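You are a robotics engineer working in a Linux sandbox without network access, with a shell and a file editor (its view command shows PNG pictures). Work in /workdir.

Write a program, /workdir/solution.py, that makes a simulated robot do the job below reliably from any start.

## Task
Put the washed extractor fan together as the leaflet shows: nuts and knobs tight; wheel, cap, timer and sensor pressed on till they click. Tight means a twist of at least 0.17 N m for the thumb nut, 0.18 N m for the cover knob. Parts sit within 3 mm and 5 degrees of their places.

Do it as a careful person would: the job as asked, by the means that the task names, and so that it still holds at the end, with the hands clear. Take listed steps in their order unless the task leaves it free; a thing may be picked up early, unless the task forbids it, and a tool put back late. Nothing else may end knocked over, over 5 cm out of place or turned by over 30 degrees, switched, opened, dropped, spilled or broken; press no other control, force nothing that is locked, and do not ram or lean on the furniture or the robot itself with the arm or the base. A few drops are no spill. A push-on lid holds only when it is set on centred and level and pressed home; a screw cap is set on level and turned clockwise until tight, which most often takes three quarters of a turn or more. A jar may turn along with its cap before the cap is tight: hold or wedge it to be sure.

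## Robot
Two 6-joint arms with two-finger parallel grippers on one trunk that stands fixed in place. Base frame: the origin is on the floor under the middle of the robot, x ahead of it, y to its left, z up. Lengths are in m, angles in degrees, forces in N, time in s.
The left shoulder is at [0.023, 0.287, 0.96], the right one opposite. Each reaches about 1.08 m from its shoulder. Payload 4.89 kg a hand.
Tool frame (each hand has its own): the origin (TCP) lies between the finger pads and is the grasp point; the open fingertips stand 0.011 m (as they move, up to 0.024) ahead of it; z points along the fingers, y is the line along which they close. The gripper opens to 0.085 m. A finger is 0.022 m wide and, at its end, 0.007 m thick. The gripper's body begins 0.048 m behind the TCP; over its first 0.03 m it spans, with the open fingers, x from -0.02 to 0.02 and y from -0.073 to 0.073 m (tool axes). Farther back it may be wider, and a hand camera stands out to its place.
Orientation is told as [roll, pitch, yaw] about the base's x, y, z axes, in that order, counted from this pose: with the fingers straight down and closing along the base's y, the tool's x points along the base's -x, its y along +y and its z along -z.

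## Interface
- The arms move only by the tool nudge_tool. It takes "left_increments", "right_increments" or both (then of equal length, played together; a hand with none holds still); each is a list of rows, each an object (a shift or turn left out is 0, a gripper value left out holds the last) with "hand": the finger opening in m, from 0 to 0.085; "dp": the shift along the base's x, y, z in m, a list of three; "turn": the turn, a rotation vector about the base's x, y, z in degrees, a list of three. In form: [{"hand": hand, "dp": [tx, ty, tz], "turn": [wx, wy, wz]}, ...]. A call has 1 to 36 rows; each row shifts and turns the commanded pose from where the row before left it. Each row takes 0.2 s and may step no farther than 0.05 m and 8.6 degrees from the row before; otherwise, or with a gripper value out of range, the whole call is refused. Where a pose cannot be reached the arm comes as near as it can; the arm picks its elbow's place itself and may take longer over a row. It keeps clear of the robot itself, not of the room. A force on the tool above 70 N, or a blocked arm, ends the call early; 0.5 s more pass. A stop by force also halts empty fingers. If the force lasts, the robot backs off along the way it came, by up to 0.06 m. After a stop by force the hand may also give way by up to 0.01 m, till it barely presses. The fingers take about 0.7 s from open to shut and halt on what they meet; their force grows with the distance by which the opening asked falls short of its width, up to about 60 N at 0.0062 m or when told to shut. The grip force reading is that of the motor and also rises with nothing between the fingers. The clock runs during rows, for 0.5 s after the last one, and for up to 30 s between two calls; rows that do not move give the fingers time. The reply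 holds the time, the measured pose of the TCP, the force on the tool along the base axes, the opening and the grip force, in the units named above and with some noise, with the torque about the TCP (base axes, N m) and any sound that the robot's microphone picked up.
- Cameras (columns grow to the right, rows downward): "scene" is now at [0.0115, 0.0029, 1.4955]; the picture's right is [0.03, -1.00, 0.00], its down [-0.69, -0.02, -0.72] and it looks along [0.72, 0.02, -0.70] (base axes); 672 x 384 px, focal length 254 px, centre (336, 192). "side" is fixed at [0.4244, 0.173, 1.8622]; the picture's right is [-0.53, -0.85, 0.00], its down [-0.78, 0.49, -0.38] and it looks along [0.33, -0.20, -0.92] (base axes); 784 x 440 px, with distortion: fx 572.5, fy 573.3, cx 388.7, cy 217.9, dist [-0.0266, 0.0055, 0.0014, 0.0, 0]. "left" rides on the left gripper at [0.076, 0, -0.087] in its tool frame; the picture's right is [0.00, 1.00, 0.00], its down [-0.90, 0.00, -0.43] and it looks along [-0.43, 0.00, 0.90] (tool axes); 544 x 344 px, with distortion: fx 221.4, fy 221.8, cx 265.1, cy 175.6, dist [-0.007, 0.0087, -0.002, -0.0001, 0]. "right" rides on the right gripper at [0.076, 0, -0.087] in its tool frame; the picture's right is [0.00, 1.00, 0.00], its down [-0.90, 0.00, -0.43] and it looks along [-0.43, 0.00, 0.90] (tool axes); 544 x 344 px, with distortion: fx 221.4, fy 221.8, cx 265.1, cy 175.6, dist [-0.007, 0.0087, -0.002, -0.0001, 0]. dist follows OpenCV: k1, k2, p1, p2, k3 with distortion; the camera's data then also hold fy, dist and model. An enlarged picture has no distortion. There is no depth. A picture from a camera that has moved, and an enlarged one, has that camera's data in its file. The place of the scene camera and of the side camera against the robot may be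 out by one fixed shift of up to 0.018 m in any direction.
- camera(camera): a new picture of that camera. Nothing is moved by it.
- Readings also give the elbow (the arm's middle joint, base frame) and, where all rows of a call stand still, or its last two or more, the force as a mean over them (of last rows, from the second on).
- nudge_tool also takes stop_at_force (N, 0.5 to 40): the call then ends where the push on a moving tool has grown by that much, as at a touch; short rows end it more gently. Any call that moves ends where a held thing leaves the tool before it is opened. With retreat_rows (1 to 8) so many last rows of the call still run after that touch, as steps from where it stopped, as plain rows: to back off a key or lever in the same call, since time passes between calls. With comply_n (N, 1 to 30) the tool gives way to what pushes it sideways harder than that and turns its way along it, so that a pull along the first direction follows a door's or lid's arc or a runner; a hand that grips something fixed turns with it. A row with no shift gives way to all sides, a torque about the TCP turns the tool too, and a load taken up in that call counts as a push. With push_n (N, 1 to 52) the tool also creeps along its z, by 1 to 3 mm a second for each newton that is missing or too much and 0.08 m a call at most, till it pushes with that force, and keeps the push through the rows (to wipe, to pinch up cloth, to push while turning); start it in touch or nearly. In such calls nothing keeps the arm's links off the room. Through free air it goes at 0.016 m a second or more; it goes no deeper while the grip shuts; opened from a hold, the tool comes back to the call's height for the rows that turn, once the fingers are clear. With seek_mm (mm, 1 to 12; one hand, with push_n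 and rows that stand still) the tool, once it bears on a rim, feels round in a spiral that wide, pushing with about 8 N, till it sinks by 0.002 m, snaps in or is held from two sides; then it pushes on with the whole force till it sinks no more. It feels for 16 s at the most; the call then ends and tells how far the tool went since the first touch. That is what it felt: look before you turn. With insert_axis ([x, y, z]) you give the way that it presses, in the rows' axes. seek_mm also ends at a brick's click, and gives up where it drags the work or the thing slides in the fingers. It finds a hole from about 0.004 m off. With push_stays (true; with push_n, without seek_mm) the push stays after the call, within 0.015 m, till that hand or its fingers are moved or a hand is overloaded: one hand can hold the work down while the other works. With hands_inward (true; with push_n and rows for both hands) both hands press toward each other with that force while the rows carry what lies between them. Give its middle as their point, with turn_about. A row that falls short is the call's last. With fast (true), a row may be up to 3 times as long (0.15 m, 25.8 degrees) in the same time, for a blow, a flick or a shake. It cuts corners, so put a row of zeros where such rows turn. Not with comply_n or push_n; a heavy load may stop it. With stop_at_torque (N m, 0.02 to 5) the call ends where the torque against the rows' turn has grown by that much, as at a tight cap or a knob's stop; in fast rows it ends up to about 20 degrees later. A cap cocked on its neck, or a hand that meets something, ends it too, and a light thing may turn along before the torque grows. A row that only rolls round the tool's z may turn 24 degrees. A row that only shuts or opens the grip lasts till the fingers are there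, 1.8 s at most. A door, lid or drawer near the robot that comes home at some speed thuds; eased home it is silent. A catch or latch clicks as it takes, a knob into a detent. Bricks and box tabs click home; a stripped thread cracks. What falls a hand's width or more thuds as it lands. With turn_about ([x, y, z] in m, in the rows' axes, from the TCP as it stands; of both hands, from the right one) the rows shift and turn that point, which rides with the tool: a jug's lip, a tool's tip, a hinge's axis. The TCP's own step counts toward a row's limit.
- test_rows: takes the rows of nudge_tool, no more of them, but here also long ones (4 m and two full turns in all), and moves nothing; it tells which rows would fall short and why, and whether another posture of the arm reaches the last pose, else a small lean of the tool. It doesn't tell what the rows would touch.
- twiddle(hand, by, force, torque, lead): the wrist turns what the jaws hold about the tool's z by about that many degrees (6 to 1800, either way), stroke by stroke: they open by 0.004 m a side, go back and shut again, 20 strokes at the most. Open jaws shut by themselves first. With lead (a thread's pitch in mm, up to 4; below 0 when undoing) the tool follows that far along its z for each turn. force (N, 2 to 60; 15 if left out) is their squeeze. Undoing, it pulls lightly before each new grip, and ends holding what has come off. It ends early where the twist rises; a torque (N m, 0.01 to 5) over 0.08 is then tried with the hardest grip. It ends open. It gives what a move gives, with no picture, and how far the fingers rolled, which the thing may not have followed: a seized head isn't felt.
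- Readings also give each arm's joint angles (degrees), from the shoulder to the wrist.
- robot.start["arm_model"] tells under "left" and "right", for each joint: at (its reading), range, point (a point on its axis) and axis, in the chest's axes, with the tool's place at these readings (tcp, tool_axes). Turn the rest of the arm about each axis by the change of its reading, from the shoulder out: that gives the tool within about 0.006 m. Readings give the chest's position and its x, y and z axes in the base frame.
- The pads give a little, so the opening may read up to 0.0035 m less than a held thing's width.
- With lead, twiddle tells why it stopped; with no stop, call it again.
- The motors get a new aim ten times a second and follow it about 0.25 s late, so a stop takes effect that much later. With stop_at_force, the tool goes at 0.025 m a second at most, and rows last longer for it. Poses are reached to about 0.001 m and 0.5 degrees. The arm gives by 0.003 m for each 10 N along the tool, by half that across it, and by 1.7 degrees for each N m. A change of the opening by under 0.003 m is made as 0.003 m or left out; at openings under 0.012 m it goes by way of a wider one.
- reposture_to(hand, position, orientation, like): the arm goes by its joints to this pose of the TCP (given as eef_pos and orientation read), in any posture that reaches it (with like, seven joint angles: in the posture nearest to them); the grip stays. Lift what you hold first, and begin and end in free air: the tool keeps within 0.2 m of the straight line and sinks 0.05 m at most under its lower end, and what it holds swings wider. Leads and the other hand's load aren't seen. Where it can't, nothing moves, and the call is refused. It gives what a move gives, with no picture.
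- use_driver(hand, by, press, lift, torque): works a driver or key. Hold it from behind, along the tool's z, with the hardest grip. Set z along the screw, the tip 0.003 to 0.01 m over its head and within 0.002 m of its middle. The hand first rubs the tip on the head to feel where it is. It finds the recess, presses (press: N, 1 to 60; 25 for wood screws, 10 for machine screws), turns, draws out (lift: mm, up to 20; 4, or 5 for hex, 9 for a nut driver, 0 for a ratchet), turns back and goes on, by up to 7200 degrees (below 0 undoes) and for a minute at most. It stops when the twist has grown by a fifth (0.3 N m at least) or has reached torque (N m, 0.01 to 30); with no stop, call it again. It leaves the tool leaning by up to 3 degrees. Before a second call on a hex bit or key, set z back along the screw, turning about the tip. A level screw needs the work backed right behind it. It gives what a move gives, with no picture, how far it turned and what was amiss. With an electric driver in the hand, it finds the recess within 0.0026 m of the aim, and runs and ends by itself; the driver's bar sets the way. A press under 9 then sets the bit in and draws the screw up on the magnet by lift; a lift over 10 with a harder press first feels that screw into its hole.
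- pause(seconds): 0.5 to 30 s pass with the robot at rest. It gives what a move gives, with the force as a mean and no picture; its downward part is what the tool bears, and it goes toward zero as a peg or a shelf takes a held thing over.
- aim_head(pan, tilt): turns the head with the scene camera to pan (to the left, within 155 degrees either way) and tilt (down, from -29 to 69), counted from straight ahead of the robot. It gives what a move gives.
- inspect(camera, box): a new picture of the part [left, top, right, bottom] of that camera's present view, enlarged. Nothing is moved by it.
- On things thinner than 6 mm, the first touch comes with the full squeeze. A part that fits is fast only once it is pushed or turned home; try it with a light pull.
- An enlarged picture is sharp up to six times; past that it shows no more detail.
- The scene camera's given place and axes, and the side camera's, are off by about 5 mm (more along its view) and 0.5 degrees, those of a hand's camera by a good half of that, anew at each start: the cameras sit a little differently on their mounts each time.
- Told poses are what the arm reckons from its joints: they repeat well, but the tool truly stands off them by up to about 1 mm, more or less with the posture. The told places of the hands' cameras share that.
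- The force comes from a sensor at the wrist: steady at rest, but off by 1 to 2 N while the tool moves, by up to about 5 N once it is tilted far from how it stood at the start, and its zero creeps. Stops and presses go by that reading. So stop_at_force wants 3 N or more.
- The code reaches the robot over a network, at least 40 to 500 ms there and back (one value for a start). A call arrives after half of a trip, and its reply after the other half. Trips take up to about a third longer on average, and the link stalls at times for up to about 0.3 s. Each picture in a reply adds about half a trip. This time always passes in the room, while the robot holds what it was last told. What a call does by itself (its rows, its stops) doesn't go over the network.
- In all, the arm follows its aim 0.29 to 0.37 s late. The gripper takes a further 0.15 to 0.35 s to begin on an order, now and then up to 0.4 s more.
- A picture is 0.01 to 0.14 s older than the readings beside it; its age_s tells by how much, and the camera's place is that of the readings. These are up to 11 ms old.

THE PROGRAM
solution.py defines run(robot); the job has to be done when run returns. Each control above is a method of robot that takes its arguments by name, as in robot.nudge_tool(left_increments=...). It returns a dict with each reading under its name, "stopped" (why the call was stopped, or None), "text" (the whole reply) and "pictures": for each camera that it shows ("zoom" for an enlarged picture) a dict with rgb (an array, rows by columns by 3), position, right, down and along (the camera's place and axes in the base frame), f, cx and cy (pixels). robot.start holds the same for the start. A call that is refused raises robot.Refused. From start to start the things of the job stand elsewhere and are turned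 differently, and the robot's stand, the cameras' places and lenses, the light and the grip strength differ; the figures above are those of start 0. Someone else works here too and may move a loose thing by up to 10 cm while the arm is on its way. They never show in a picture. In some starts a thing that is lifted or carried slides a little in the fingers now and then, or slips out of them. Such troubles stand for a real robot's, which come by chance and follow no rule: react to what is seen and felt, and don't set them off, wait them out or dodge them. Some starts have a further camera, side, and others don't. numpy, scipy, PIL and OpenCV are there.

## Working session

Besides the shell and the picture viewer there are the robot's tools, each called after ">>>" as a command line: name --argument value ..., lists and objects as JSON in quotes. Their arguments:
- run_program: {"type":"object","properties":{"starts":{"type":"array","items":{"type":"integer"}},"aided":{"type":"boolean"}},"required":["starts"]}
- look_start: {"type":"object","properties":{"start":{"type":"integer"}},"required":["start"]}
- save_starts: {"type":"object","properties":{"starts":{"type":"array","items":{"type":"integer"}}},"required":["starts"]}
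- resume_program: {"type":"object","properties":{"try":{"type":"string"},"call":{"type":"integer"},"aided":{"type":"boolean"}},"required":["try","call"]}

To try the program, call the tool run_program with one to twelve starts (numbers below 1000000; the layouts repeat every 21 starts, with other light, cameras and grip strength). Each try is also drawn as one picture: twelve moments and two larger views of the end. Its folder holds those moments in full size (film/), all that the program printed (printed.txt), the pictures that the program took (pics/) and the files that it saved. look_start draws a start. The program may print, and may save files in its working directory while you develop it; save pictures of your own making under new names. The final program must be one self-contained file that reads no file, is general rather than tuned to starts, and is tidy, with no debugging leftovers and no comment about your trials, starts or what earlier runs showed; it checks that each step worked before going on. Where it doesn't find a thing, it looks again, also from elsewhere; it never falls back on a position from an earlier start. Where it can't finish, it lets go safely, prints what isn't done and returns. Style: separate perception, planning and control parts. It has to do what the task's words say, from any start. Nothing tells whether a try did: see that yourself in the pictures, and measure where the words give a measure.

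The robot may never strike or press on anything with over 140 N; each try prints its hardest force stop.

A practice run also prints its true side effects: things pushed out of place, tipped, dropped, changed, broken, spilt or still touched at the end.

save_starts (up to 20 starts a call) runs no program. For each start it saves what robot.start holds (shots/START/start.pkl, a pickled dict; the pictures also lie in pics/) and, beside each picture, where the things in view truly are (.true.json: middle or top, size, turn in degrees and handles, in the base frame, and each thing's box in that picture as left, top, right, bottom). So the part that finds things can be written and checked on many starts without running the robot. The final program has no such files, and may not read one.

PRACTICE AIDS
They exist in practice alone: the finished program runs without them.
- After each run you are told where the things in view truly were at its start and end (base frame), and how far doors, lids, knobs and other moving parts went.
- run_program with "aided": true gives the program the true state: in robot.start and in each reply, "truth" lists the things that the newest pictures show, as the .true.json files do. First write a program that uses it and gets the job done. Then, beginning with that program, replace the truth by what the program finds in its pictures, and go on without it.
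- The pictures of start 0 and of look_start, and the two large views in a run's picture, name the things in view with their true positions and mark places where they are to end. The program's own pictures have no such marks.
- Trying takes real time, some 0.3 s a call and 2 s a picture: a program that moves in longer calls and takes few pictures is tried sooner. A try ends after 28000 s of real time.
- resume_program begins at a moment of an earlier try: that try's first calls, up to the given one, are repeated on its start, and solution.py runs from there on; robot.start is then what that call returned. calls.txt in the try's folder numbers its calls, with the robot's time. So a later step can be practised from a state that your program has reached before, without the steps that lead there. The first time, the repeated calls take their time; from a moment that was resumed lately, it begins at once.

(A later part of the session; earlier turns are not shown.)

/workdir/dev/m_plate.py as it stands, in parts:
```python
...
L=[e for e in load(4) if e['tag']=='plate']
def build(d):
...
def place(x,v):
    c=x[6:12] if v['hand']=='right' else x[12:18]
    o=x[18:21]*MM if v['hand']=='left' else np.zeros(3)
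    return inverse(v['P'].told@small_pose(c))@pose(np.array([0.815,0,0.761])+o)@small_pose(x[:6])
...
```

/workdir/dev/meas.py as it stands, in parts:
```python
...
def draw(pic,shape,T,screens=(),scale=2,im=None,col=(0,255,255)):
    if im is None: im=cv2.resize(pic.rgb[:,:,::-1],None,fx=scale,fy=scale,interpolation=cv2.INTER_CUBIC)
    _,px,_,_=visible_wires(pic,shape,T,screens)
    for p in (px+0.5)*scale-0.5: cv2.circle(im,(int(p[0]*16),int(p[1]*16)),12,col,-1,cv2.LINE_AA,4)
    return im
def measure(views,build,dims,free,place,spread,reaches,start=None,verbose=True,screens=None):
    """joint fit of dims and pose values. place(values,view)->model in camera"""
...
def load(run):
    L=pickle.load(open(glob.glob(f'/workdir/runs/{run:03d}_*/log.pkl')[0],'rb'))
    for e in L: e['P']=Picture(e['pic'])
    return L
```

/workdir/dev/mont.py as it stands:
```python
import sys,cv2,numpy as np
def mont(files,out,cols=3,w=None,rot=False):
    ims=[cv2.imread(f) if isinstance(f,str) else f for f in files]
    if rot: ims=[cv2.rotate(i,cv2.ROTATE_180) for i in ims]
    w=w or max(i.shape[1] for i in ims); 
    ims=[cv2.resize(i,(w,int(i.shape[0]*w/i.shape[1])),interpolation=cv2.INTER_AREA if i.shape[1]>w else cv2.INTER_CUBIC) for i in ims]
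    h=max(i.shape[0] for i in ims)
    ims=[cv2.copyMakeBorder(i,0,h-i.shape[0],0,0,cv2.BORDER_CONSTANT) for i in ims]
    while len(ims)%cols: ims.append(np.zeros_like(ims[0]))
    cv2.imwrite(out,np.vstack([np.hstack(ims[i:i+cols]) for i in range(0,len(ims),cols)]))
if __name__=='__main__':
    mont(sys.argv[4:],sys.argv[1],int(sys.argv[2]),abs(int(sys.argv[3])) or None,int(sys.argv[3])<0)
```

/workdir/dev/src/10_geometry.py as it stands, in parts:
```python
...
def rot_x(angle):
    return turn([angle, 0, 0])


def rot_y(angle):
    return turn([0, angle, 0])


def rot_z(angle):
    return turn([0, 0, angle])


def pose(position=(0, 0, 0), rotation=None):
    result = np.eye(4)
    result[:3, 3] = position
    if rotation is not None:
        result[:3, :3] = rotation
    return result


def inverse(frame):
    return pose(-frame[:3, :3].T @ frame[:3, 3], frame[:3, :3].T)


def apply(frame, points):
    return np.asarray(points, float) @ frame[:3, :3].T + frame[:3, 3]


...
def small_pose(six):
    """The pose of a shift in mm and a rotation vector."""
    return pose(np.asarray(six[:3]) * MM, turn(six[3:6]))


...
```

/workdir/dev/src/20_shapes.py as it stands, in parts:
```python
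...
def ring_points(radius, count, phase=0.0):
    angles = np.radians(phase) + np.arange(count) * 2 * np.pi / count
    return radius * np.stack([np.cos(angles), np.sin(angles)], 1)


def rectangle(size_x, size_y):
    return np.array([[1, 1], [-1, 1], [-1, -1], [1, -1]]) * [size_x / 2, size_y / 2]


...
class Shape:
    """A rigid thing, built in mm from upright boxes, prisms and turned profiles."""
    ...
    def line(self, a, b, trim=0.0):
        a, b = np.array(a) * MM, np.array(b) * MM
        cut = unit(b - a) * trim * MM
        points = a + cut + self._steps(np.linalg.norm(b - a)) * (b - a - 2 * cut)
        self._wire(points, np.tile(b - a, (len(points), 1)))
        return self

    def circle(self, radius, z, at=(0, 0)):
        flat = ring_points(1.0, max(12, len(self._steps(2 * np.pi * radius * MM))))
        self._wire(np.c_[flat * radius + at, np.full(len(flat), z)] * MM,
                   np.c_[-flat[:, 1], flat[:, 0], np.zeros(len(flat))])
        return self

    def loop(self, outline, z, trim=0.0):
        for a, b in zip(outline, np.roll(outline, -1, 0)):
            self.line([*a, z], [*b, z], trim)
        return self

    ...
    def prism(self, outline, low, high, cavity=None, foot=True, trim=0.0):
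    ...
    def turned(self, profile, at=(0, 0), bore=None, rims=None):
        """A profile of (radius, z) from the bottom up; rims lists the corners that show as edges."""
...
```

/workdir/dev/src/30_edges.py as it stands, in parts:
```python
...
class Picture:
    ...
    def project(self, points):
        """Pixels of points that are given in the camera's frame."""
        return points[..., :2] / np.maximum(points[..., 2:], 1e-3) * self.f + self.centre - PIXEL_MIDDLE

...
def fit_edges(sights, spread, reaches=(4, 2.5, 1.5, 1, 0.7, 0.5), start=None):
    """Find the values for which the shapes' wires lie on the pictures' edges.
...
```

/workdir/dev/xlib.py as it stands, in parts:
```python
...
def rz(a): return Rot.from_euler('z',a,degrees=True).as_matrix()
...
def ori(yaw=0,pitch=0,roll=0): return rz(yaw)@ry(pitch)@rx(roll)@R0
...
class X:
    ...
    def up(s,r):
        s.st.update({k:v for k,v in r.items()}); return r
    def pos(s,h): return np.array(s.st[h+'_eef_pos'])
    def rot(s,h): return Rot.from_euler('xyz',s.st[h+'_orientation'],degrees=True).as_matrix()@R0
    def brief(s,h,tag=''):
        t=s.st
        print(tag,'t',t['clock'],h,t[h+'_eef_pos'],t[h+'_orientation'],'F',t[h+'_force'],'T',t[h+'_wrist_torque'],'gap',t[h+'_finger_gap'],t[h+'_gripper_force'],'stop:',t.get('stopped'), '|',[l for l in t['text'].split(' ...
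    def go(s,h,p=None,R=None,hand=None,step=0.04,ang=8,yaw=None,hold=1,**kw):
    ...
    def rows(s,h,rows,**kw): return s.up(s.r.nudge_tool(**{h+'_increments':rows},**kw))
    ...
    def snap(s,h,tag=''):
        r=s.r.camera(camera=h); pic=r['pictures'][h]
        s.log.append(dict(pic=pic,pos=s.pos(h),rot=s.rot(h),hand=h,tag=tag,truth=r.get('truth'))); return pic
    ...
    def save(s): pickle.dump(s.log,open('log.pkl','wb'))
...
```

View /tmp/a.jpg

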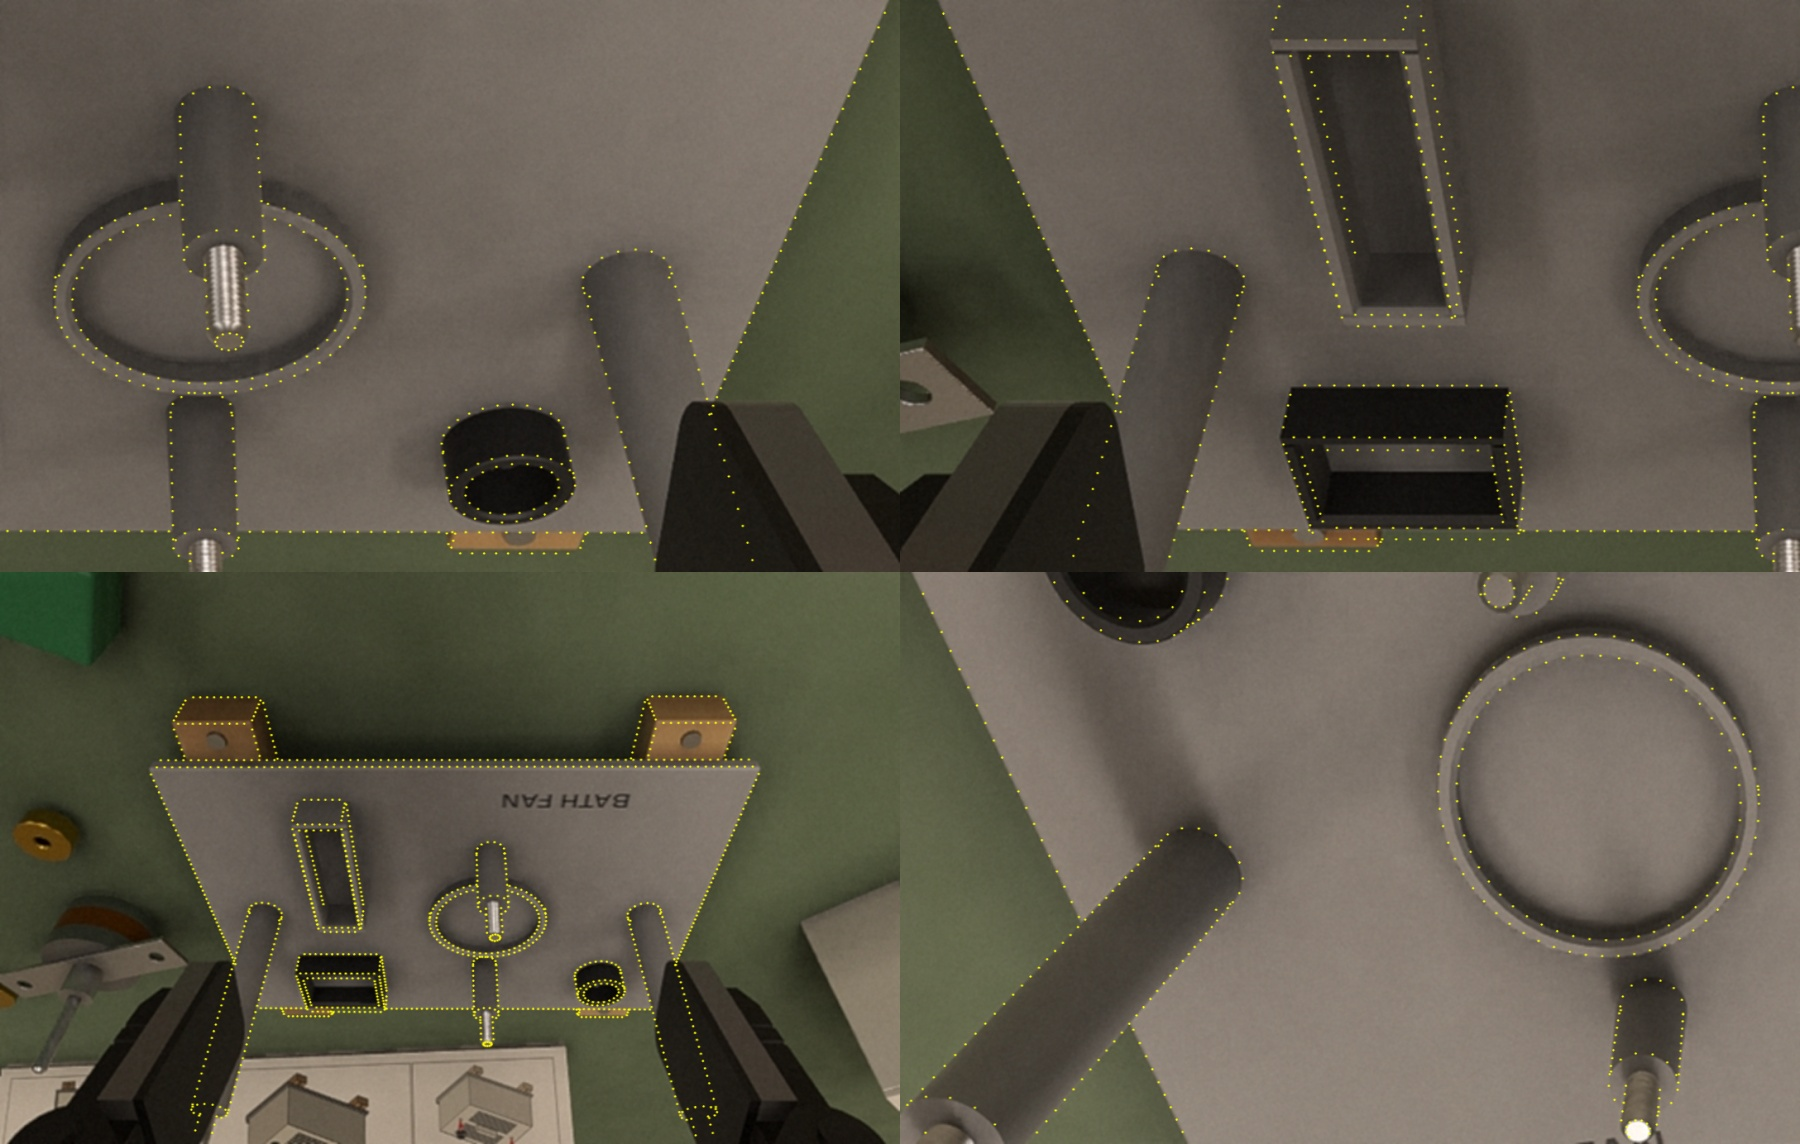

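```bash
cd /workdir/dev; cat > m_plate2.py <<'E'
exec(open('/workdir/dev/m_plate.py').read().split("if __name__")[0])
x,D=pickle.load(open('/tmp/plate.pkl','rb'))
D.update(tx=33,tix=27,t0=52,ty=43,tiy=37,t1=-60,fy=21,fiy=15,f1=-54,fx=67,fix=61,f0=-38,fh=15,qr=7.7,sr=6.1)
x,D=measure(L,build,D,list(D),place,sp,(1,1,.7,.5,.5,.4,.4),x)
pickle.dump((x,D),open('/tmp/plate2.pkl','wb'))
sh=build(D)
# per-pose residual shift of the plate
for mode in ('cam','tcp'):
    if mode=='tcp':
        for e in L:
            C=e['P'].told; e['P'].told=pose(e['pos']+C[:3,:3]@rot_z(-90)@rot_x(0)@np.zeros(3),C[:3,:3])
            Rt=C[:3,:3]@Rotation.from_euler('xyz',[-25.46,0,90],degrees=True).as_matrix().T
            e['P'].told[:3,3]+=Rt@[0.076,0,-0.087]
        x,D=measure(L,build,D,list(D),place,sp,(1.5,1,.7,.5,.5,.4,.4),x); sh=build(D)
    for i in range(0,len(L),5):
        S=[Sight(v['P'],sh,(lambda q,v=v:place(x,v)@small_pose(q)),()) for v in L[i:i+5]]
        f=fit_edges(S,[2,2,2,.001,.001,1],(1,.7,.5,.5))
        print(mode,L[i]['hand'],f.values[[0,1,2,5]].round(2),round(f.support,2))
E
time python3 m_plate2.py
```

```text
x [-0.532 -0.021  1.779 -0.006 -0.004 -0.04   1.539 -0.732 -2.554  0.044 -0.476  0.088  1.886 -1.567  3.706 -0.104 -0.028  0.217  0.027  0.899  1.362] medres 0.171 n 30965
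px=175.53(±0.2), py=235.02(±0.2), pt=4.37, ro=27.76, ri=24.57, rh=5.96, rx=0.01, ry=16.02, sr=6.11, sh=30.61, tr=3.00, st=46.65, sx=41.83, qr=7.78, qr2=6.60, qh=96.59(±0.2), qt=112.59(±0.2), qx=0.05, qy=91.68, bx=208.52(±0.2), by=29.26, bo=89.55, bh=23.03(±0.2), hr=12.30, hi=9.13, hh=11.81, hx=51.92, hy=77.76, tx=33.30, ty=42.70, tix=28.44, tiy=37.06(±0.2), t0=52.22, t1=-59.81, th=12.35, fx=67.27, fy=21.55, fix=60.87(±0.2), fiy=16.50, f0=-37.80, f1=-54.23, fh=14.76
cam right [ 0.02  0.02 -0.01  0.  ] 0.74
cam right [ 0.05 -0.04  0.11 -0.  ] 0.7
cam right [ 0.    0.07  0.21 -0.03] 0.7
cam right [ 0.01 -0.09 -0.05  0.  ] 0.71
cam right [-0.13  0.07 -0.    0.03] 0.74
cam right [ 0.06 -0.07 -0.12  0.06] 0.74
cam right [-0.04  0.13 -0.03  0.05] 0.77
cam left [-0.06 -0.08 -0.07  0.01] 0.73
cam left [-0.04  0.01 -0.01 -0.  ] 0.74
cam left [0.16 0.3  0.11 0.04] 0.77
cam left [ 0.17  0.06 -0.16 -0.  ] 0.71
cam left [ 0.03  0.03  0.13 -0.01] 0.68
cam left [-0.01 -0.1  -0.07 -0.05] 0.69
cam left [ 0.05 -0.05  0.01 -0.03] 0.76
x [ 0.155 -0.055  1.821 -0.002 -0.002 -0.159  1.696 -0.992 -2.76   0.072 -0.552  0.202  1.927 -1.575  3.174 -0.067 -0.072  0.334 -0.198 -0.079  0.207] medres 0.17 n 30948
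px=175.79(±0.2), py=235.40(±0.2), pt=4.42, ro=27.78, ri=24.59, rh=6.00, rx=0.01, ry=15.98, sr=6.09, sh=30.69, tr=2.97, st=46.71, sx=41.88, qr=7.82, qr2=6.60, qh=96.71(±0.2), qt=112.82(±0.2), qx=0.05, qy=91.83, bx=208.83(±0.2), by=29.38, bo=89.76, bh=23.13(±0.2), hr=12.29, hi=9.19, hh=11.83, hx=51.98, hy=77.86, tx=33.37, ty=42.79, tix=28.48, tiy=36.96(±0.2), t0=52.33, t1=-59.92, th=12.34, fx=67.44, fy=21.57, fix=60.89(±0.2), fiy=16.61, f0=-37.85, f1=-54.28, fh=14.76
tcp right [-0.06  0.06  0.03 -0.01] 0.74
tcp right [ 0.02 -0.1   0.2  -0.02] 0.7
tcp right [-0.1   0.01 -0.25 -0.04] 0.7
tcp right [ 0.02  0.04 -0.03 -0.02] 0.71
tcp right [ 0.05 -0.02  0.19  0.02] 0.74
tcp right [ 0.08  0.01 -0.29  0.03] 0.74
tcp right [-0.09 -0.04 -0.47  0.02] 0.76
tcp left [ 0.01 -0.02  0.08  0.  ] 0.73
tcp left [-0.03  0.03  0.05  0.  ] 0.74
tcp left [ 0.02  0.07 -0.18  0.04] 0.77
tcp left [-0.04 -0.    0.04 -0.01] 0.71
tcp left [-0.3   0.08  0.1  -0.01] 0.68
tcp left [ 0.06 -0.03  0.01 -0.05] 0.69
tcp left [ 0.1  -0.2  -0.   -0.04] 0.75
real	0m48.238s
user	0m50.083s
sys	0m0.565s
```

```bash
cd /workdir/dev; cat >> meas.py <<'E'
MOUNT=pose([0.076,0,-0.087],Rotation.from_euler('xyz',[-25.46,0,90],degrees=True).as_matrix())
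def tcpmode(L):
    for e in L:
        C=e['P'].told; Rt=C[:3,:3]@MOUNT[:3,:3].T
        e['tool']=pose(e['pos'],Rt); e['P'].told=e['tool']@MOUNT
    return L
CAL0={'right':[1.696,-0.992,-2.76,0.072,-0.552,0.202],'left':[1.927,-1.575,3.174,-0.067,-0.072,0.334]}
E
cat > m_parts.py <<'E'
exec(open('/workdir/dev/meas.py').read())
from mont import mont
L=tcpmode(load(3)+load(4))
def G(d): return type('o',(),d)
def motor(d):
    g=G(d); s=Shape(1.5)
    s.turned([(g.r,0),(g.r,g.h)]).circle(g.r,g.b0).circle(g.r,g.b1)
    s.prism(rectangle(g.sx,g.sy),g.h,g.sh,foot=False)
    for k in (1,-1): s.circle(g.hr,g.sh,(0,k*g.hy))
    s.turned([(g.br,g.sh),(g.br,g.bh),(g.tr,g.bh),(g.tr,g.th-1),(g.tr-1,g.th)],rims=[0,1,4])
    return s
def nut(d):
    g=G(d); s=Shape(1); s.prism(ring_points(g.r,12),0,g.h-g.c).loop(ring_points(g.r-g.c,12),g.h).circle(g.hr,g.h); return s
def cap(d):
    g=G(d); s=Shape(1); s.turned([(g.r,0),(g.r,g.h),(g.r2,g.h2)]); return s
def filt(d):
    g=G(d); s=Shape(1.5); s.prism(rectangle(g.x,g.y),0,g.h,trim=2)
    for k in (1,-1):
        c=[(k*g.x/2,g.iy/2,g.z0),(k*g.x/2,g.iy/2,g.z1),(k*g.x/2,-g.iy/2,g.z1),(k*g.x/2,-g.iy/2,g.z0)]
        for a,b in zip(c,c[1:]+c[:1]): s.line(a,b)
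    return s
def sensor(d):
    g=G(d); s=Shape(1); s.turned([(g.r0,0),(g.r,g.z0),(g.r,g.z1),(g.r1,g.h)],rims=[0,3])
    for k in range(3):
        for e in (-1,1): s.circle(g.r,g.s0+k*g.sp+e*g.sw)
    return s
def wheel(d):
    g=G(d); s=Shape(2); s.turned([(g.r,0),(g.r,g.t)],rims=[0]).turned([(g.r,g.h-g.t2),(g.r,g.h)],bore=g.ri).turned([(g.hr,g.t),(g.hr,g.hh)],bore=g.b); return s
def timer(d):
    g=G(d); s=Shape(1); s.prism(rectangle(g.x,g.y),0,g.h,trim=2).turned([(g.r,g.h),(g.r,g.dh)],(g.dx,g.dy)); return s
def knob(d):
    g=G(d); s=Shape(1); s.turned([(g.nr,0),(g.nr,g.z0)],rims=[0]).prism(ring_points(g.r,12),g.z0,g.z1).prism(ring_points(g.r2,12),g.z1,g.h,foot=False); return s
def cover(d):
    g=G(d); s=Shape(3); s.prism(rectangle(g.x,g.y),0,g.h,trim=2).prism(rectangle(g.hx,g.hy),g.h,g.hh,trim=2)
    for k in (1,-1): s.circle(g.r,g.h,(k*g.ox,0))
    return s
J={'fan motor':(motor,dict(r=24,h=31,b0=10,b1=20,sx=20,sy=106,sh=33,hr=4,hy=42,br=7.5,bh=48,tr=3,th=88),pose([.851,-.19,.74],rot_z(-162))),
'thumb nut':(nut,dict(r=12.4,h=13,c=.6,hr=3.6),pose([.777,-.188,.74],rot_z(57))),
'shaft cap':(cap,dict(r=9,h=8,r2=8,h2=11),pose([.809,-.313,.74])),
'filter cassette':(filt,dict(x=14,y=60,h=50,iy=50,z0=5,z1=45),pose([.786,-.395,.74],rot_z(-123))),
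'humidity sensor':(sensor,dict(r0=8,r=9,z0=1,z1=31,r1=6.5,h=34,s0=21,sp=3,sw=.4),pose([.669,-.359,.749],rot_z(5)@rot_y(90))@pose([0,0,-.017])),
'blower wheel':(wheel,dict(r=46,t=2,h=26,t2=2,ri=41,hr=11,hh=32,b=3.5),pose([.651,-.225,.74])),
'timer module':(timer,dict(x=36,y=26,h=34,r=6,dh=36,dx=0,dy=0),pose([.662,-.13,.753],rot_z(66)@rot_x(90))@pose([0,0,-.017])),
'cover knob':(knob,dict(nr=9,z0=4,z1=17,r=15,r2=12,h=20),pose([.688,.341,.74],rot_z(-52))),
'fan cover':(cover,dict(x=224,y=164,h=100,hx=64,hy=12,hh=117,r=4,ox=92),pose([.875,.325,.74],rot_z(43)))}
out=[]
for name in sys.argv[1:] or J:
    b,D,T=J[name]; V=[e for e in L if e['tag']==name]
    def place(x,v): return inverse(v['P'].told@small_pose(CAL0[v['hand']]))@pose(T[:3,3]+x[:3]*MM,rot_z(x[3])@T[:3,:3])
    print(name)
    x,_=measure(V,b,D,[],place,[1,1,.3,2],(2,1.5,1),verbose=False)
    x,D=measure(V,b,D,list(D),place,[1,1,.3,2],(3,2,2,1.5,1,1,.7,.5,.4,.4),x)
    out+=[draw(V[i]['P'],b(D),place(x,V[i])) for i in (2,)]
mont(out,'/tmp/a.jpg',3,600)
E
time python3 m_parts.py
```

```text
fan motor
x [ 0.348 -0.242  0.007 -0.462] medres 0.118 n 1407
r=24.04, h=29.55(±0.3), b0=8.32(±0.5), b1=19.83(±0.5), sx=22.14, sy=105.78(±0.2), sh=32.10(±0.3), hr=3.70, hy=41.93(±0.2), br=8.06, bh=48.33(±0.4), tr=3.03, th=87.59(±0.4)
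thumb nut
x [ 0.922 -0.538  0.029 -0.237] medres 0.062 n 592
r=12.45, h=12.14(±0.2), c=-0.00, hr=3.13
shaft cap
x [ 0.505 -0.274 -0.134 -0.   ] medres 0.084 n 414
r=9.01(±3.0), h=6.87(±0.3), r2=8.03, h2=10.40(±0.2)
filter cassette
x [ 0.578 -0.497  0.065 -0.04 ] medres 0.079 n 990
x=14.12, y=59.55, h=48.69(±0.3), iy=49.70(±0.2), z0=4.47(±0.3), z1=44.43(±0.3)
humidity sensor
x [-0.147  0.05  -0.326  0.009] medres 0.058 n 889
r0=7.75(±0.3), r=8.86, z0=1.00(±3.0), z1=31.39(±0.5), r1=6.54(±0.3), h=34.17, s0=21.52, sp=3.00, sw=0.37
blower wheel
x [1.033 0.199 0.035 0.   ] medres 0.118 n 1708
r=45.81, t=2.69(±0.5), h=21.52(±0.2), t2=0.03, ri=40.62, hr=10.86, hh=31.12(±0.3), b=3.06
timer module
x [ 0.335 -0.018 -0.002 -0.344] medres 0.088 n 800
x=35.97, y=22.32(±0.3), h=33.28, r=6.15(±3.0), dh=35.39, dx=1.23(±0.3), dy=-2.22(±0.4)
cover knob
x [ 0.415 -0.308  0.033 -0.101] medres 0.065 n 853
nr=9.55(±0.4), z0=5.51(±0.3), z1=16.57(±0.3), r=15.07, r2=11.94, h=19.92(±0.3)
fan cover
x [ 0.561  0.29   0.035 -0.125] medres 0.182 n 1871
x=223.87(±0.2), y=164.48(±0.2), h=98.74(±0.3), hx=66.32(±1.0), hy=12.93(±0.4), hh=114.81(±0.3), r=3.46(±0.3), ox=91.87(±0.4)
real	0m3.385s
user	0m3.151s
sys	0m0.349s
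```

View /tmp/a.jpg

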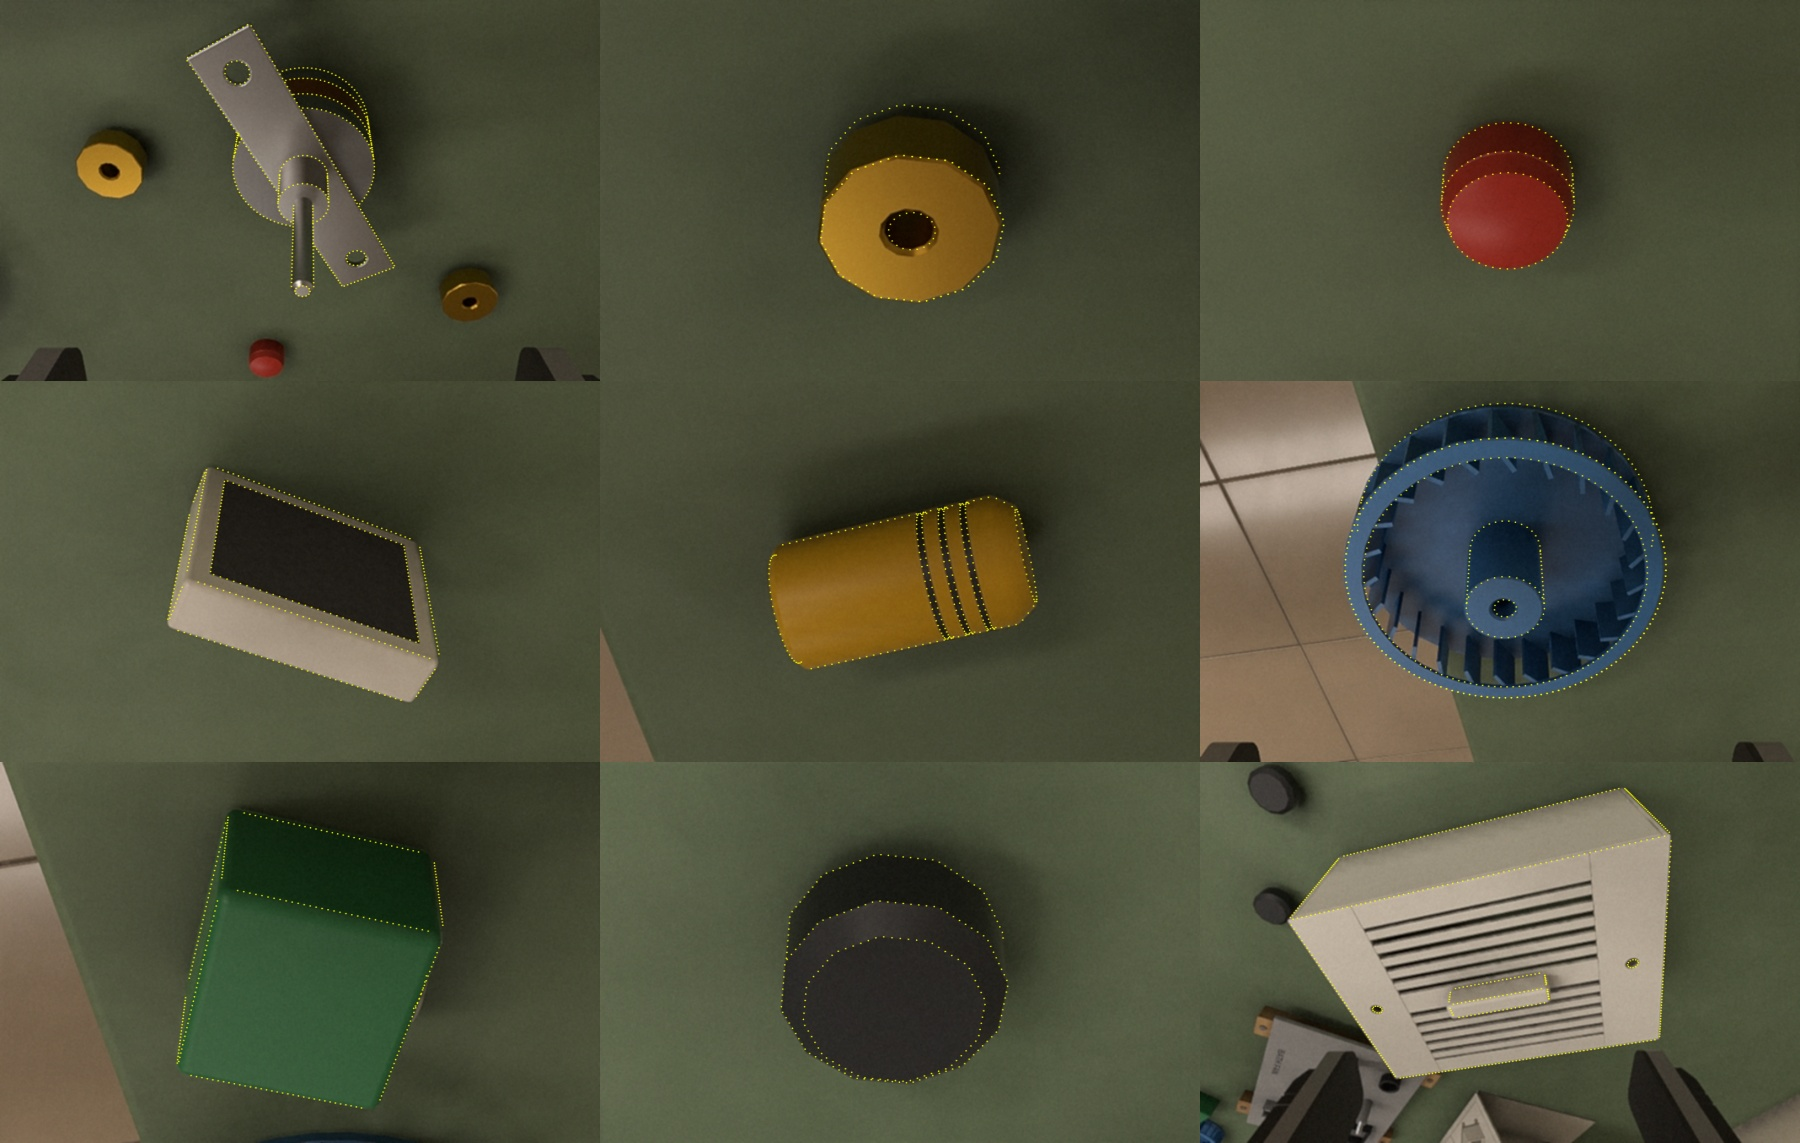

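```bash
cd /workdir/dev; cat > e3.py <<'E'
def run(robot):
    x=X(robot); h='right'
    x.go('left',[0.54,0.45,1.1])
    sc=robot.start['pictures']['scene']
    def shot(P,half,tag):
        d=np.array(P)-sc['position']; a=d@sc['along']; u=sc['cx']+sc['f']*(d@sc['right'])/a; v=sc['cy']+sc['f']*(d@sc['down'])/a; k=sc['f']*half/a
        r=robot.inspect(camera='scene',box=[int(u-k*1.75),int(v-k),int(u+k*1.75),int(v+k)])
        x.log.append(dict(pic=r['pictures']['zoom'],pos=x.pos(h),rot=x.rot(h),tag=tag,gap=x.st[h+'_finger_gap']))
    P=np.array([0.72,-0.05,1.1]); ray=P+[0,0,0.05]-sc['position']; ray/=np.linalg.norm(ray)
    el=np.degrees(np.arcsin(-ray[2])); az=np.degrees(np.arctan2(ray[1],ray[0]))
    R=ori(az,el); x.go(h,P,R,hold=3); x.brief(h)
    for g in (0.085,0.045,0.03,0.015):
        x.rows(h,[{'hand':g},{},{}]); x.brief(h)
        shot(x.pos(h)-x.rot(h)[:,2]*0.05,0.09,'front')
    x.go(h,P,R@rz(90),hold=3); x.brief(h); shot(x.pos(h)-x.rot(h)[:,2]*0.05,0.09,'side'); shot(x.pos(h)-x.rot(h)[:,2]*0.12,0.17,'side')
    x.go(h,[0.72,-0.32,0.85],ori(0),hold=3)
    for g in (0.085,0.06,0.045,0.03,0.015,0.0):
        x.rows(h,[{'hand':g},{},{}]); x.snap(h,'fingers')
    for g in (0.0,0.025,0.05):
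        x.go(h,[0.73,-0.31,0.775],ori(0),hand=g,hold=4); x.brief(h,'above')
        x.rows(h,[{'dp':[0,0,-0.001]}]*20,stop_at_force=4); x.brief(h,'touch')
        x.up(robot.pause(seconds=0.5)); x.brief(h,'rest')
        x.rows(h,[{'dp':[0,0,-0.001]},{},{},{}]); x.brief(h,'1 more')
        x.rows(h,[{'dp':[0,0,-0.001]},{},{},{}]); x.brief(h,'1 more')
        x.rows(h,[{},{},{}]); x.brief(h,'still')
        x.rows(h,[{'dp':[0,0,0.01]},{},{},{}]); x.brief(h,'10 up')
    x.save()
E
cat xlib.py e3.py > ../solution.py
```

```text
(no output)
```

>>> run_program --starts '[0]' --aided true

```text
start 0: the program ran to its end; ended at 72 s after 47 calls; force stops 0; side effects: none; picture: runs/005_start0/film.png
truly, at the start (base frame, m): fan motor middle [0.851, -0.19, 0.784], turned -162.0 degrees; filter cassette middle [0.786, -0.395, 0.765], turned -123.0 degrees; fan cover middle [0.875, 0.325, 0.798], turned 43.0 degrees; thumb nut middle [0.777, -0.188, 0.746], turned 57.0 degrees; thumb nut middle [0.909, -0.283, 0.746], turned -103.0 degrees; blower wheel middle [0.651, -0.225, 0.756], turned 5.0 degrees; shaft cap middle [0.809, -0.313, 0.746], turned -147.0 degrees; timer module middle [0.662, -0.13, 0.753], turned 66.0 degrees; humidity sensor middle [0.669, -0.359, 0.749], turned 5.0 degrees; cover knob middle [0.688, 0.341, 0.75], turned -52.0 degrees; cover knob middle [0.703, 0.245, 0.75], turned 160.0 degrees
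truly, at the end (base frame, m): fan motor middle [0.851, -0.19, 0.784], turned -162.0 degrees; filter cassette middle [0.786, -0.395, 0.765], turned -123.0 degrees; fan cover middle [0.875, 0.325, 0.798], turned 43.0 degrees; thumb nut middle [0.777, -0.188, 0.746], turned 57.0 degrees; thumb nut middle [0.909, -0.283, 0.746], turned -103.0 degrees; blower wheel middle [0.651, -0.225, 0.756], turned 5.0 degrees; shaft cap middle [0.809, -0.313, 0.746], turned -147.0 degrees; timer module middle [0.662, -0.13, 0.753], turned 66.0 degrees; humidity sensor middle [0.669, -0.359, 0.749], turned 5.0 degrees; cover knob middle [0.688, 0.341, 0.75], turned -52.0 degrees; cover knob middle [0.703, 0.245, 0.75], turned 160.0 degrees; leaflet middle [1.097, -0.123, 0.873], turned -85.0 degrees
t 47.4 right [0.7297, -0.3096, 0.775] [0.0, -0.3, 0.0] F [-0.4, -0.4, -0.3] T [0.05, -0.03, 0.0] gap 0.0249 0.1 stop: None | []
touch t 51.0 right [0.7301, -0.3098, 0.7639] [0.0, -0.3, 0.0] F [-0.3, -0.3, 0.6] T [0.05, -0.08, 0.01] gap 0.0249 0.0 stop: stopped in row 15 (right hand): the force on the tool changed by as much as was asked; the commanded pose now lies on the row's line, as far along as the tool got | ["stopped in row 15 (right hand): the force on the tool changed by as much as was asked; the commanded pose now lies on the row's line, as far along as the tool got"]
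rest t 52.2 right [0.7301, -0.3097, 0.7639] [0.0, -0.3, 0.0] F [-0.8, 0.0, 0.3] T [0.0, -0.1, 0.02] gap 0.0249 0.0 stop: None | []
1 more t 53.8 right [0.7301, -0.3098, 0.7638] [0.0, -0.2, 0.0] F [-0.4, 0.0, 2.6] T [0.01, 0.02, 0.02] gap 0.0249 0.0 stop: None | []
1 more t 55.5 right [0.7301, -0.3098, 0.7638] [0.0, -0.2, 0.0] F [-1.5, -0.2, 4.8] T [0.03, 0.0, 0.02] gap 0.0249 0.0 stop: None | []
still t 56.9 right [0.7301, -0.3098, 0.7638] [0.0, -0.2, 0.0] F [-1.3, 0.0, 4.9] T [0.01, 0.05, 0.01] gap 0.0249 0.0 stop: None | []
10 up t 58.5 right [0.7299, -0.3099, 0.7718] [0.0, -0.3, 0.0] F [0.0, -0.4, -0.3] T [0.05, 0.01, 0.0] gap 0.0249 0.1 stop: None | []
above t 60.4 right [0.7302, -0.31, 0.7751] [0.0, 0.2, 0.0] F [-0.2, 0.2, -0.5] T [-0.04, -0.02, 0.0] gap 0.0499 0.0 stop: None | []
touch t 64.5 right [0.7303, -0.3095, 0.761] [0.0, 0.2, 0.0] F [-0.7, 0.2, 0.6] T [-0.03, -0.11, 0.01] gap 0.0499 0.1 stop: stopped in row 17 (right hand): the force on the tool changed by as much as was asked; the commanded pose now lies on the row's line, as far along as the tool got | ["stopped in row 17 (right hand): the force on the tool changed by as much as was asked; the commanded pose now lies on the row's line, as far along as the tool got"]
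rest t 65.7 right [0.7303, -0.3095, 0.7611] [0.0, 0.2, 0.0] F [-0.5, 0.1, 0.0] T [-0.01, -0.08, 0.02] gap 0.0499 0.1 stop: None | []
1 more t 67.4 right [0.7303, -0.3095, 0.761] [0.0, 0.2, 0.1] F [-0.4, -0.1, 3.1] T [0.01, -0.03, 0.01] gap 0.0499 0.1 stop: None | []
1 more t 69.1 right [0.7303, -0.3095, 0.761] [0.0, 0.1, 0.1] F [-1.7, -0.1, 4.9] T [0.0, -0.09, 0.01] gap 0.0499 0.8 stop: None | []
still t 70.6 right [0.7303, -0.3095, 0.761] [0.0, 0.1, 0.1] F [-1.7, -0.2, 5.0] T [0.04, -0.11, 0.01] gap 0.0499 0.1 stop: None | []
10 up t 72.3 right [0.73, -0.3099, 0.769] [0.0, 0.2, 0.0] F [0.1, 0.1, -0.2] T [-0.01, 0.02, 0.01] gap 0.0499 0.0 stop: None | []
```

```bash
cd /workdir; cat runs/005*/printed.txt | cut -c1-260; cat > /tmp/g.py <<'E'
exec(open('/workdir/dev/meas.py').read())
sys.path.insert(0,'/workdir/dev')
from mont import mont
L=load(5); out=[]
for e in L[:6]:
    p=e['P']; res=0.4; 
    g=np.arange(-110,110,res); zz=np.arange(-150,50,res)
    if e is L[5]: res=0.8; g=np.arange(-220,220,res); zz=np.arange(-350,50,res)
    A,Z=np.meshgrid(g,zz)
    P=np.stack([0*A,A,Z] if e['tag']=='front' else [A,0*A,Z],-1)*MM
    px=p.project(apply(inverse(p.told)@pose(e['pos'],e['rot']),P)).astype('f4')
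    im=cv2.remap(p.rgb[:,:,::-1],px,None,cv2.INTER_CUBIC); im=(255*(im/255.)**0.55).astype('u1')
    st=20 if res<.5 else 40
    for k in range(-400,400,st):
        q=int((k-g[0])/res); cv2.line(im,(q,0),(q,600),(0,255,255),1); cv2.putText(im,str(k),(q+2,12),0,.4,(0,0,255))
        q=int((k-zz[0])/res); cv2.line(im,(0,q),(600,q),(0,255,255),1); cv2.putText(im,str(k),(2,q-2),0,.4,(0,0,255))
    out.append(im)
mont(out,'/tmp/a.jpg',3)
mont([e['P'].rgb[:,:,::-1] for e in L[6:]],'/tmp/b.jpg',3,400)
E
python3 /tmp/g.py
```

```text
 t 5.1 right [0.7069, -0.0714, 1.0985] [0.2, 23.1, -3.8] F [0.4, -0.3, -1.3] T [0.03, 0.12, 0.02] gap 0.0851 0.0 stop: None | ['right hand out of reach, approached as far as the arm can: row 7 (row 7: joint 3 at its end (1 is at the shoulder); short by 0.025 m
 t 6.6 right [0.7068, -0.0715, 1.0984] [0.2, 23.1, -3.8] F [0.2, -0.4, -0.7] T [0.03, 0.05, 0.01] gap 0.0851 0.0 stop: None | []
 t 8.9 right [0.7068, -0.0715, 1.0985] [0.2, 23.1, -3.8] F [0.3, -0.6, -1.0] T [0.08, 0.08, 0.0] gap 0.0451 0.0 stop: None | []
 t 11.1 right [0.7068, -0.0715, 1.0985] [0.2, 23.1, -3.8] F [0.0, -0.7, -1.0] T [0.08, 0.05, -0.01] gap 0.0304 0.0 stop: None | []
 t 13.3 right [0.7068, -0.0715, 1.0985] [0.2, 23.1, -3.8] F [0.3, -0.6, -0.7] T [0.08, 0.06, 0.0] gap 0.0152 0.0 stop: None | []
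 t 14.8 right [0.7057, -0.0694, 1.098] [-4.7, 22.8, -16.4] F [0.2, -0.1, -1.2] T [0.02, 0.07, 0.02] gap 0.0152 0.0 stop: None | ['right hand out of reach, approached as far as the arm can: row 2 (row 2: joint 3 at its end (1 is at the shoulder); short by 0.003
above t 34.2 right [0.7298, -0.3107, 0.775] [0.0, -0.3, 0.0] F [-0.2, -0.4, 0.2] T [0.05, -0.03, 0.02] gap 0.0 44.8 stop: None | []
touch t 37.9 right [0.7298, -0.3105, 0.7639] [0.0, -0.3, 0.0] F [-0.3, 0.1, 0.0] T [0.0, -0.09, 0.02] gap 0.0 45.0 stop: stopped in row 15 (right hand): the force on the tool changed by as much as was asked; the commanded pose now lies on the row's line, as fa
rest t 39.1 right [0.7298, -0.3105, 0.7639] [0.0, -0.3, 0.0] F [-0.7, -0.1, -0.1] T [0.02, -0.1, 0.01] gap 0.0 44.8 stop: None | []
1 more t 40.8 right [0.7298, -0.3105, 0.7639] [0.0, -0.2, 0.0] F [-0.8, -0.4, 2.7] T [0.06, -0.04, 0.02] gap 0.0 44.2 stop: None | []
1 more t 42.4 right [0.7298, -0.3105, 0.7638] [0.0, -0.2, 0.0] F [-1.5, -0.7, 4.6] T [0.09, 0.0, 0.01] gap 0.0 44.8 stop: None | []
still t 43.9 right [0.7298, -0.3105, 0.7638] [0.0, -0.2, 0.0] F [-2.1, -0.1, 4.8] T [0.02, -0.07, 0.04] gap 0.0 44.6 stop: None | []
10 up t 45.5 right [0.7298, -0.3109, 0.7719] [0.0, -0.3, 0.0] F [-0.1, 0.0, 0.0] T [0.0, -0.01, 0.0] gap 0.0 44.7 stop: None | []
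above t 47.4 right [0.7297, -0.3096, 0.775] [0.0, -0.3, 0.0] F [-0.4, -0.4, -0.3] T [0.05, -0.03, 0.0] gap 0.0249 0.1 stop: None | []
touch t 51.0 right [0.7301, -0.3098, 0.7639] [0.0, -0.3, 0.0] F [-0.3, -0.3, 0.6] T [0.05, -0.08, 0.01] gap 0.0249 0.0 stop: stopped in row 15 (right hand): the force on the tool changed by as much as was asked; the commanded pose now lies on the row's line, a
rest t 52.2 right [0.7301, -0.3097, 0.7639] [0.0, -0.3, 0.0] F [-0.8, 0.0, 0.3] T [0.0, -0.1, 0.02] gap 0.0249 0.0 stop: None | []
1 more t 53.8 right [0.7301, -0.3098, 0.7638] [0.0, -0.2, 0.0] F [-0.4, 0.0, 2.6] T [0.01, 0.02, 0.02] gap 0.0249 0.0 stop: None | []
1 more t 55.5 right [0.7301, -0.3098, 0.7638] [0.0, -0.2, 0.0] F [-1.5, -0.2, 4.8] T [0.03, 0.0, 0.02] gap 0.0249 0.0 stop: None | []
still t 56.9 right [0.7301, -0.3098, 0.7638] [0.0, -0.2, 0.0] F [-1.3, 0.0, 4.9] T [0.01, 0.05, 0.01] gap 0.0249 0.0 stop: None | []
10 up t 58.5 right [0.7299, -0.3099, 0.7718] [0.0, -0.3, 0.0] F [0.0, -0.4, -0.3] T [0.05, 0.01, 0.0] gap 0.0249 0.1 stop: None | []
above t 60.4 right [0.7302, -0.31, 0.7751] [0.0, 0.2, 0.0] F [-0.2, 0.2, -0.5] T [-0.04, -0.02, 0.0] gap 0.0499 0.0 stop: None | []
touch t 64.5 right [0.7303, -0.3095, 0.761] [0.0, 0.2, 0.0] F [-0.7, 0.2, 0.6] T [-0.03, -0.11, 0.01] gap 0.0499 0.1 stop: stopped in row 17 (right hand): the force on the tool changed by as much as was asked; the commanded pose now lies on the row's line, as 
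rest t 65.7 right [0.7303, -0.3095, 0.7611] [0.0, 0.2, 0.0] F [-0.5, 0.1, 0.0] T [-0.01, -0.08, 0.02] gap 0.0499 0.1 stop: None | []
1 more t 67.4 right [0.7303, -0.3095, 0.761] [0.0, 0.2, 0.1] F [-0.4, -0.1, 3.1] T [0.01, -0.03, 0.01] gap 0.0499 0.1 stop: None | []
1 more t 69.1 right [0.7303, -0.3095, 0.761] [0.0, 0.1, 0.1] F [-1.7, -0.1, 4.9] T [0.0, -0.09, 0.01] gap 0.0499 0.8 stop: None | []
still t 70.6 right [0.7303, -0.3095, 0.761] [0.0, 0.1, 0.1] F [-1.7, -0.2, 5.0] T [0.04, -0.11, 0.01] gap 0.0499 0.1 stop: None | []
10 up t 72.3 right [0.73, -0.3099, 0.769] [0.0, 0.2, 0.0] F [0.1, 0.1, -0.2] T [-0.01, 0.02, 0.01] gap 0.0499 0.0 stop: None | []
```

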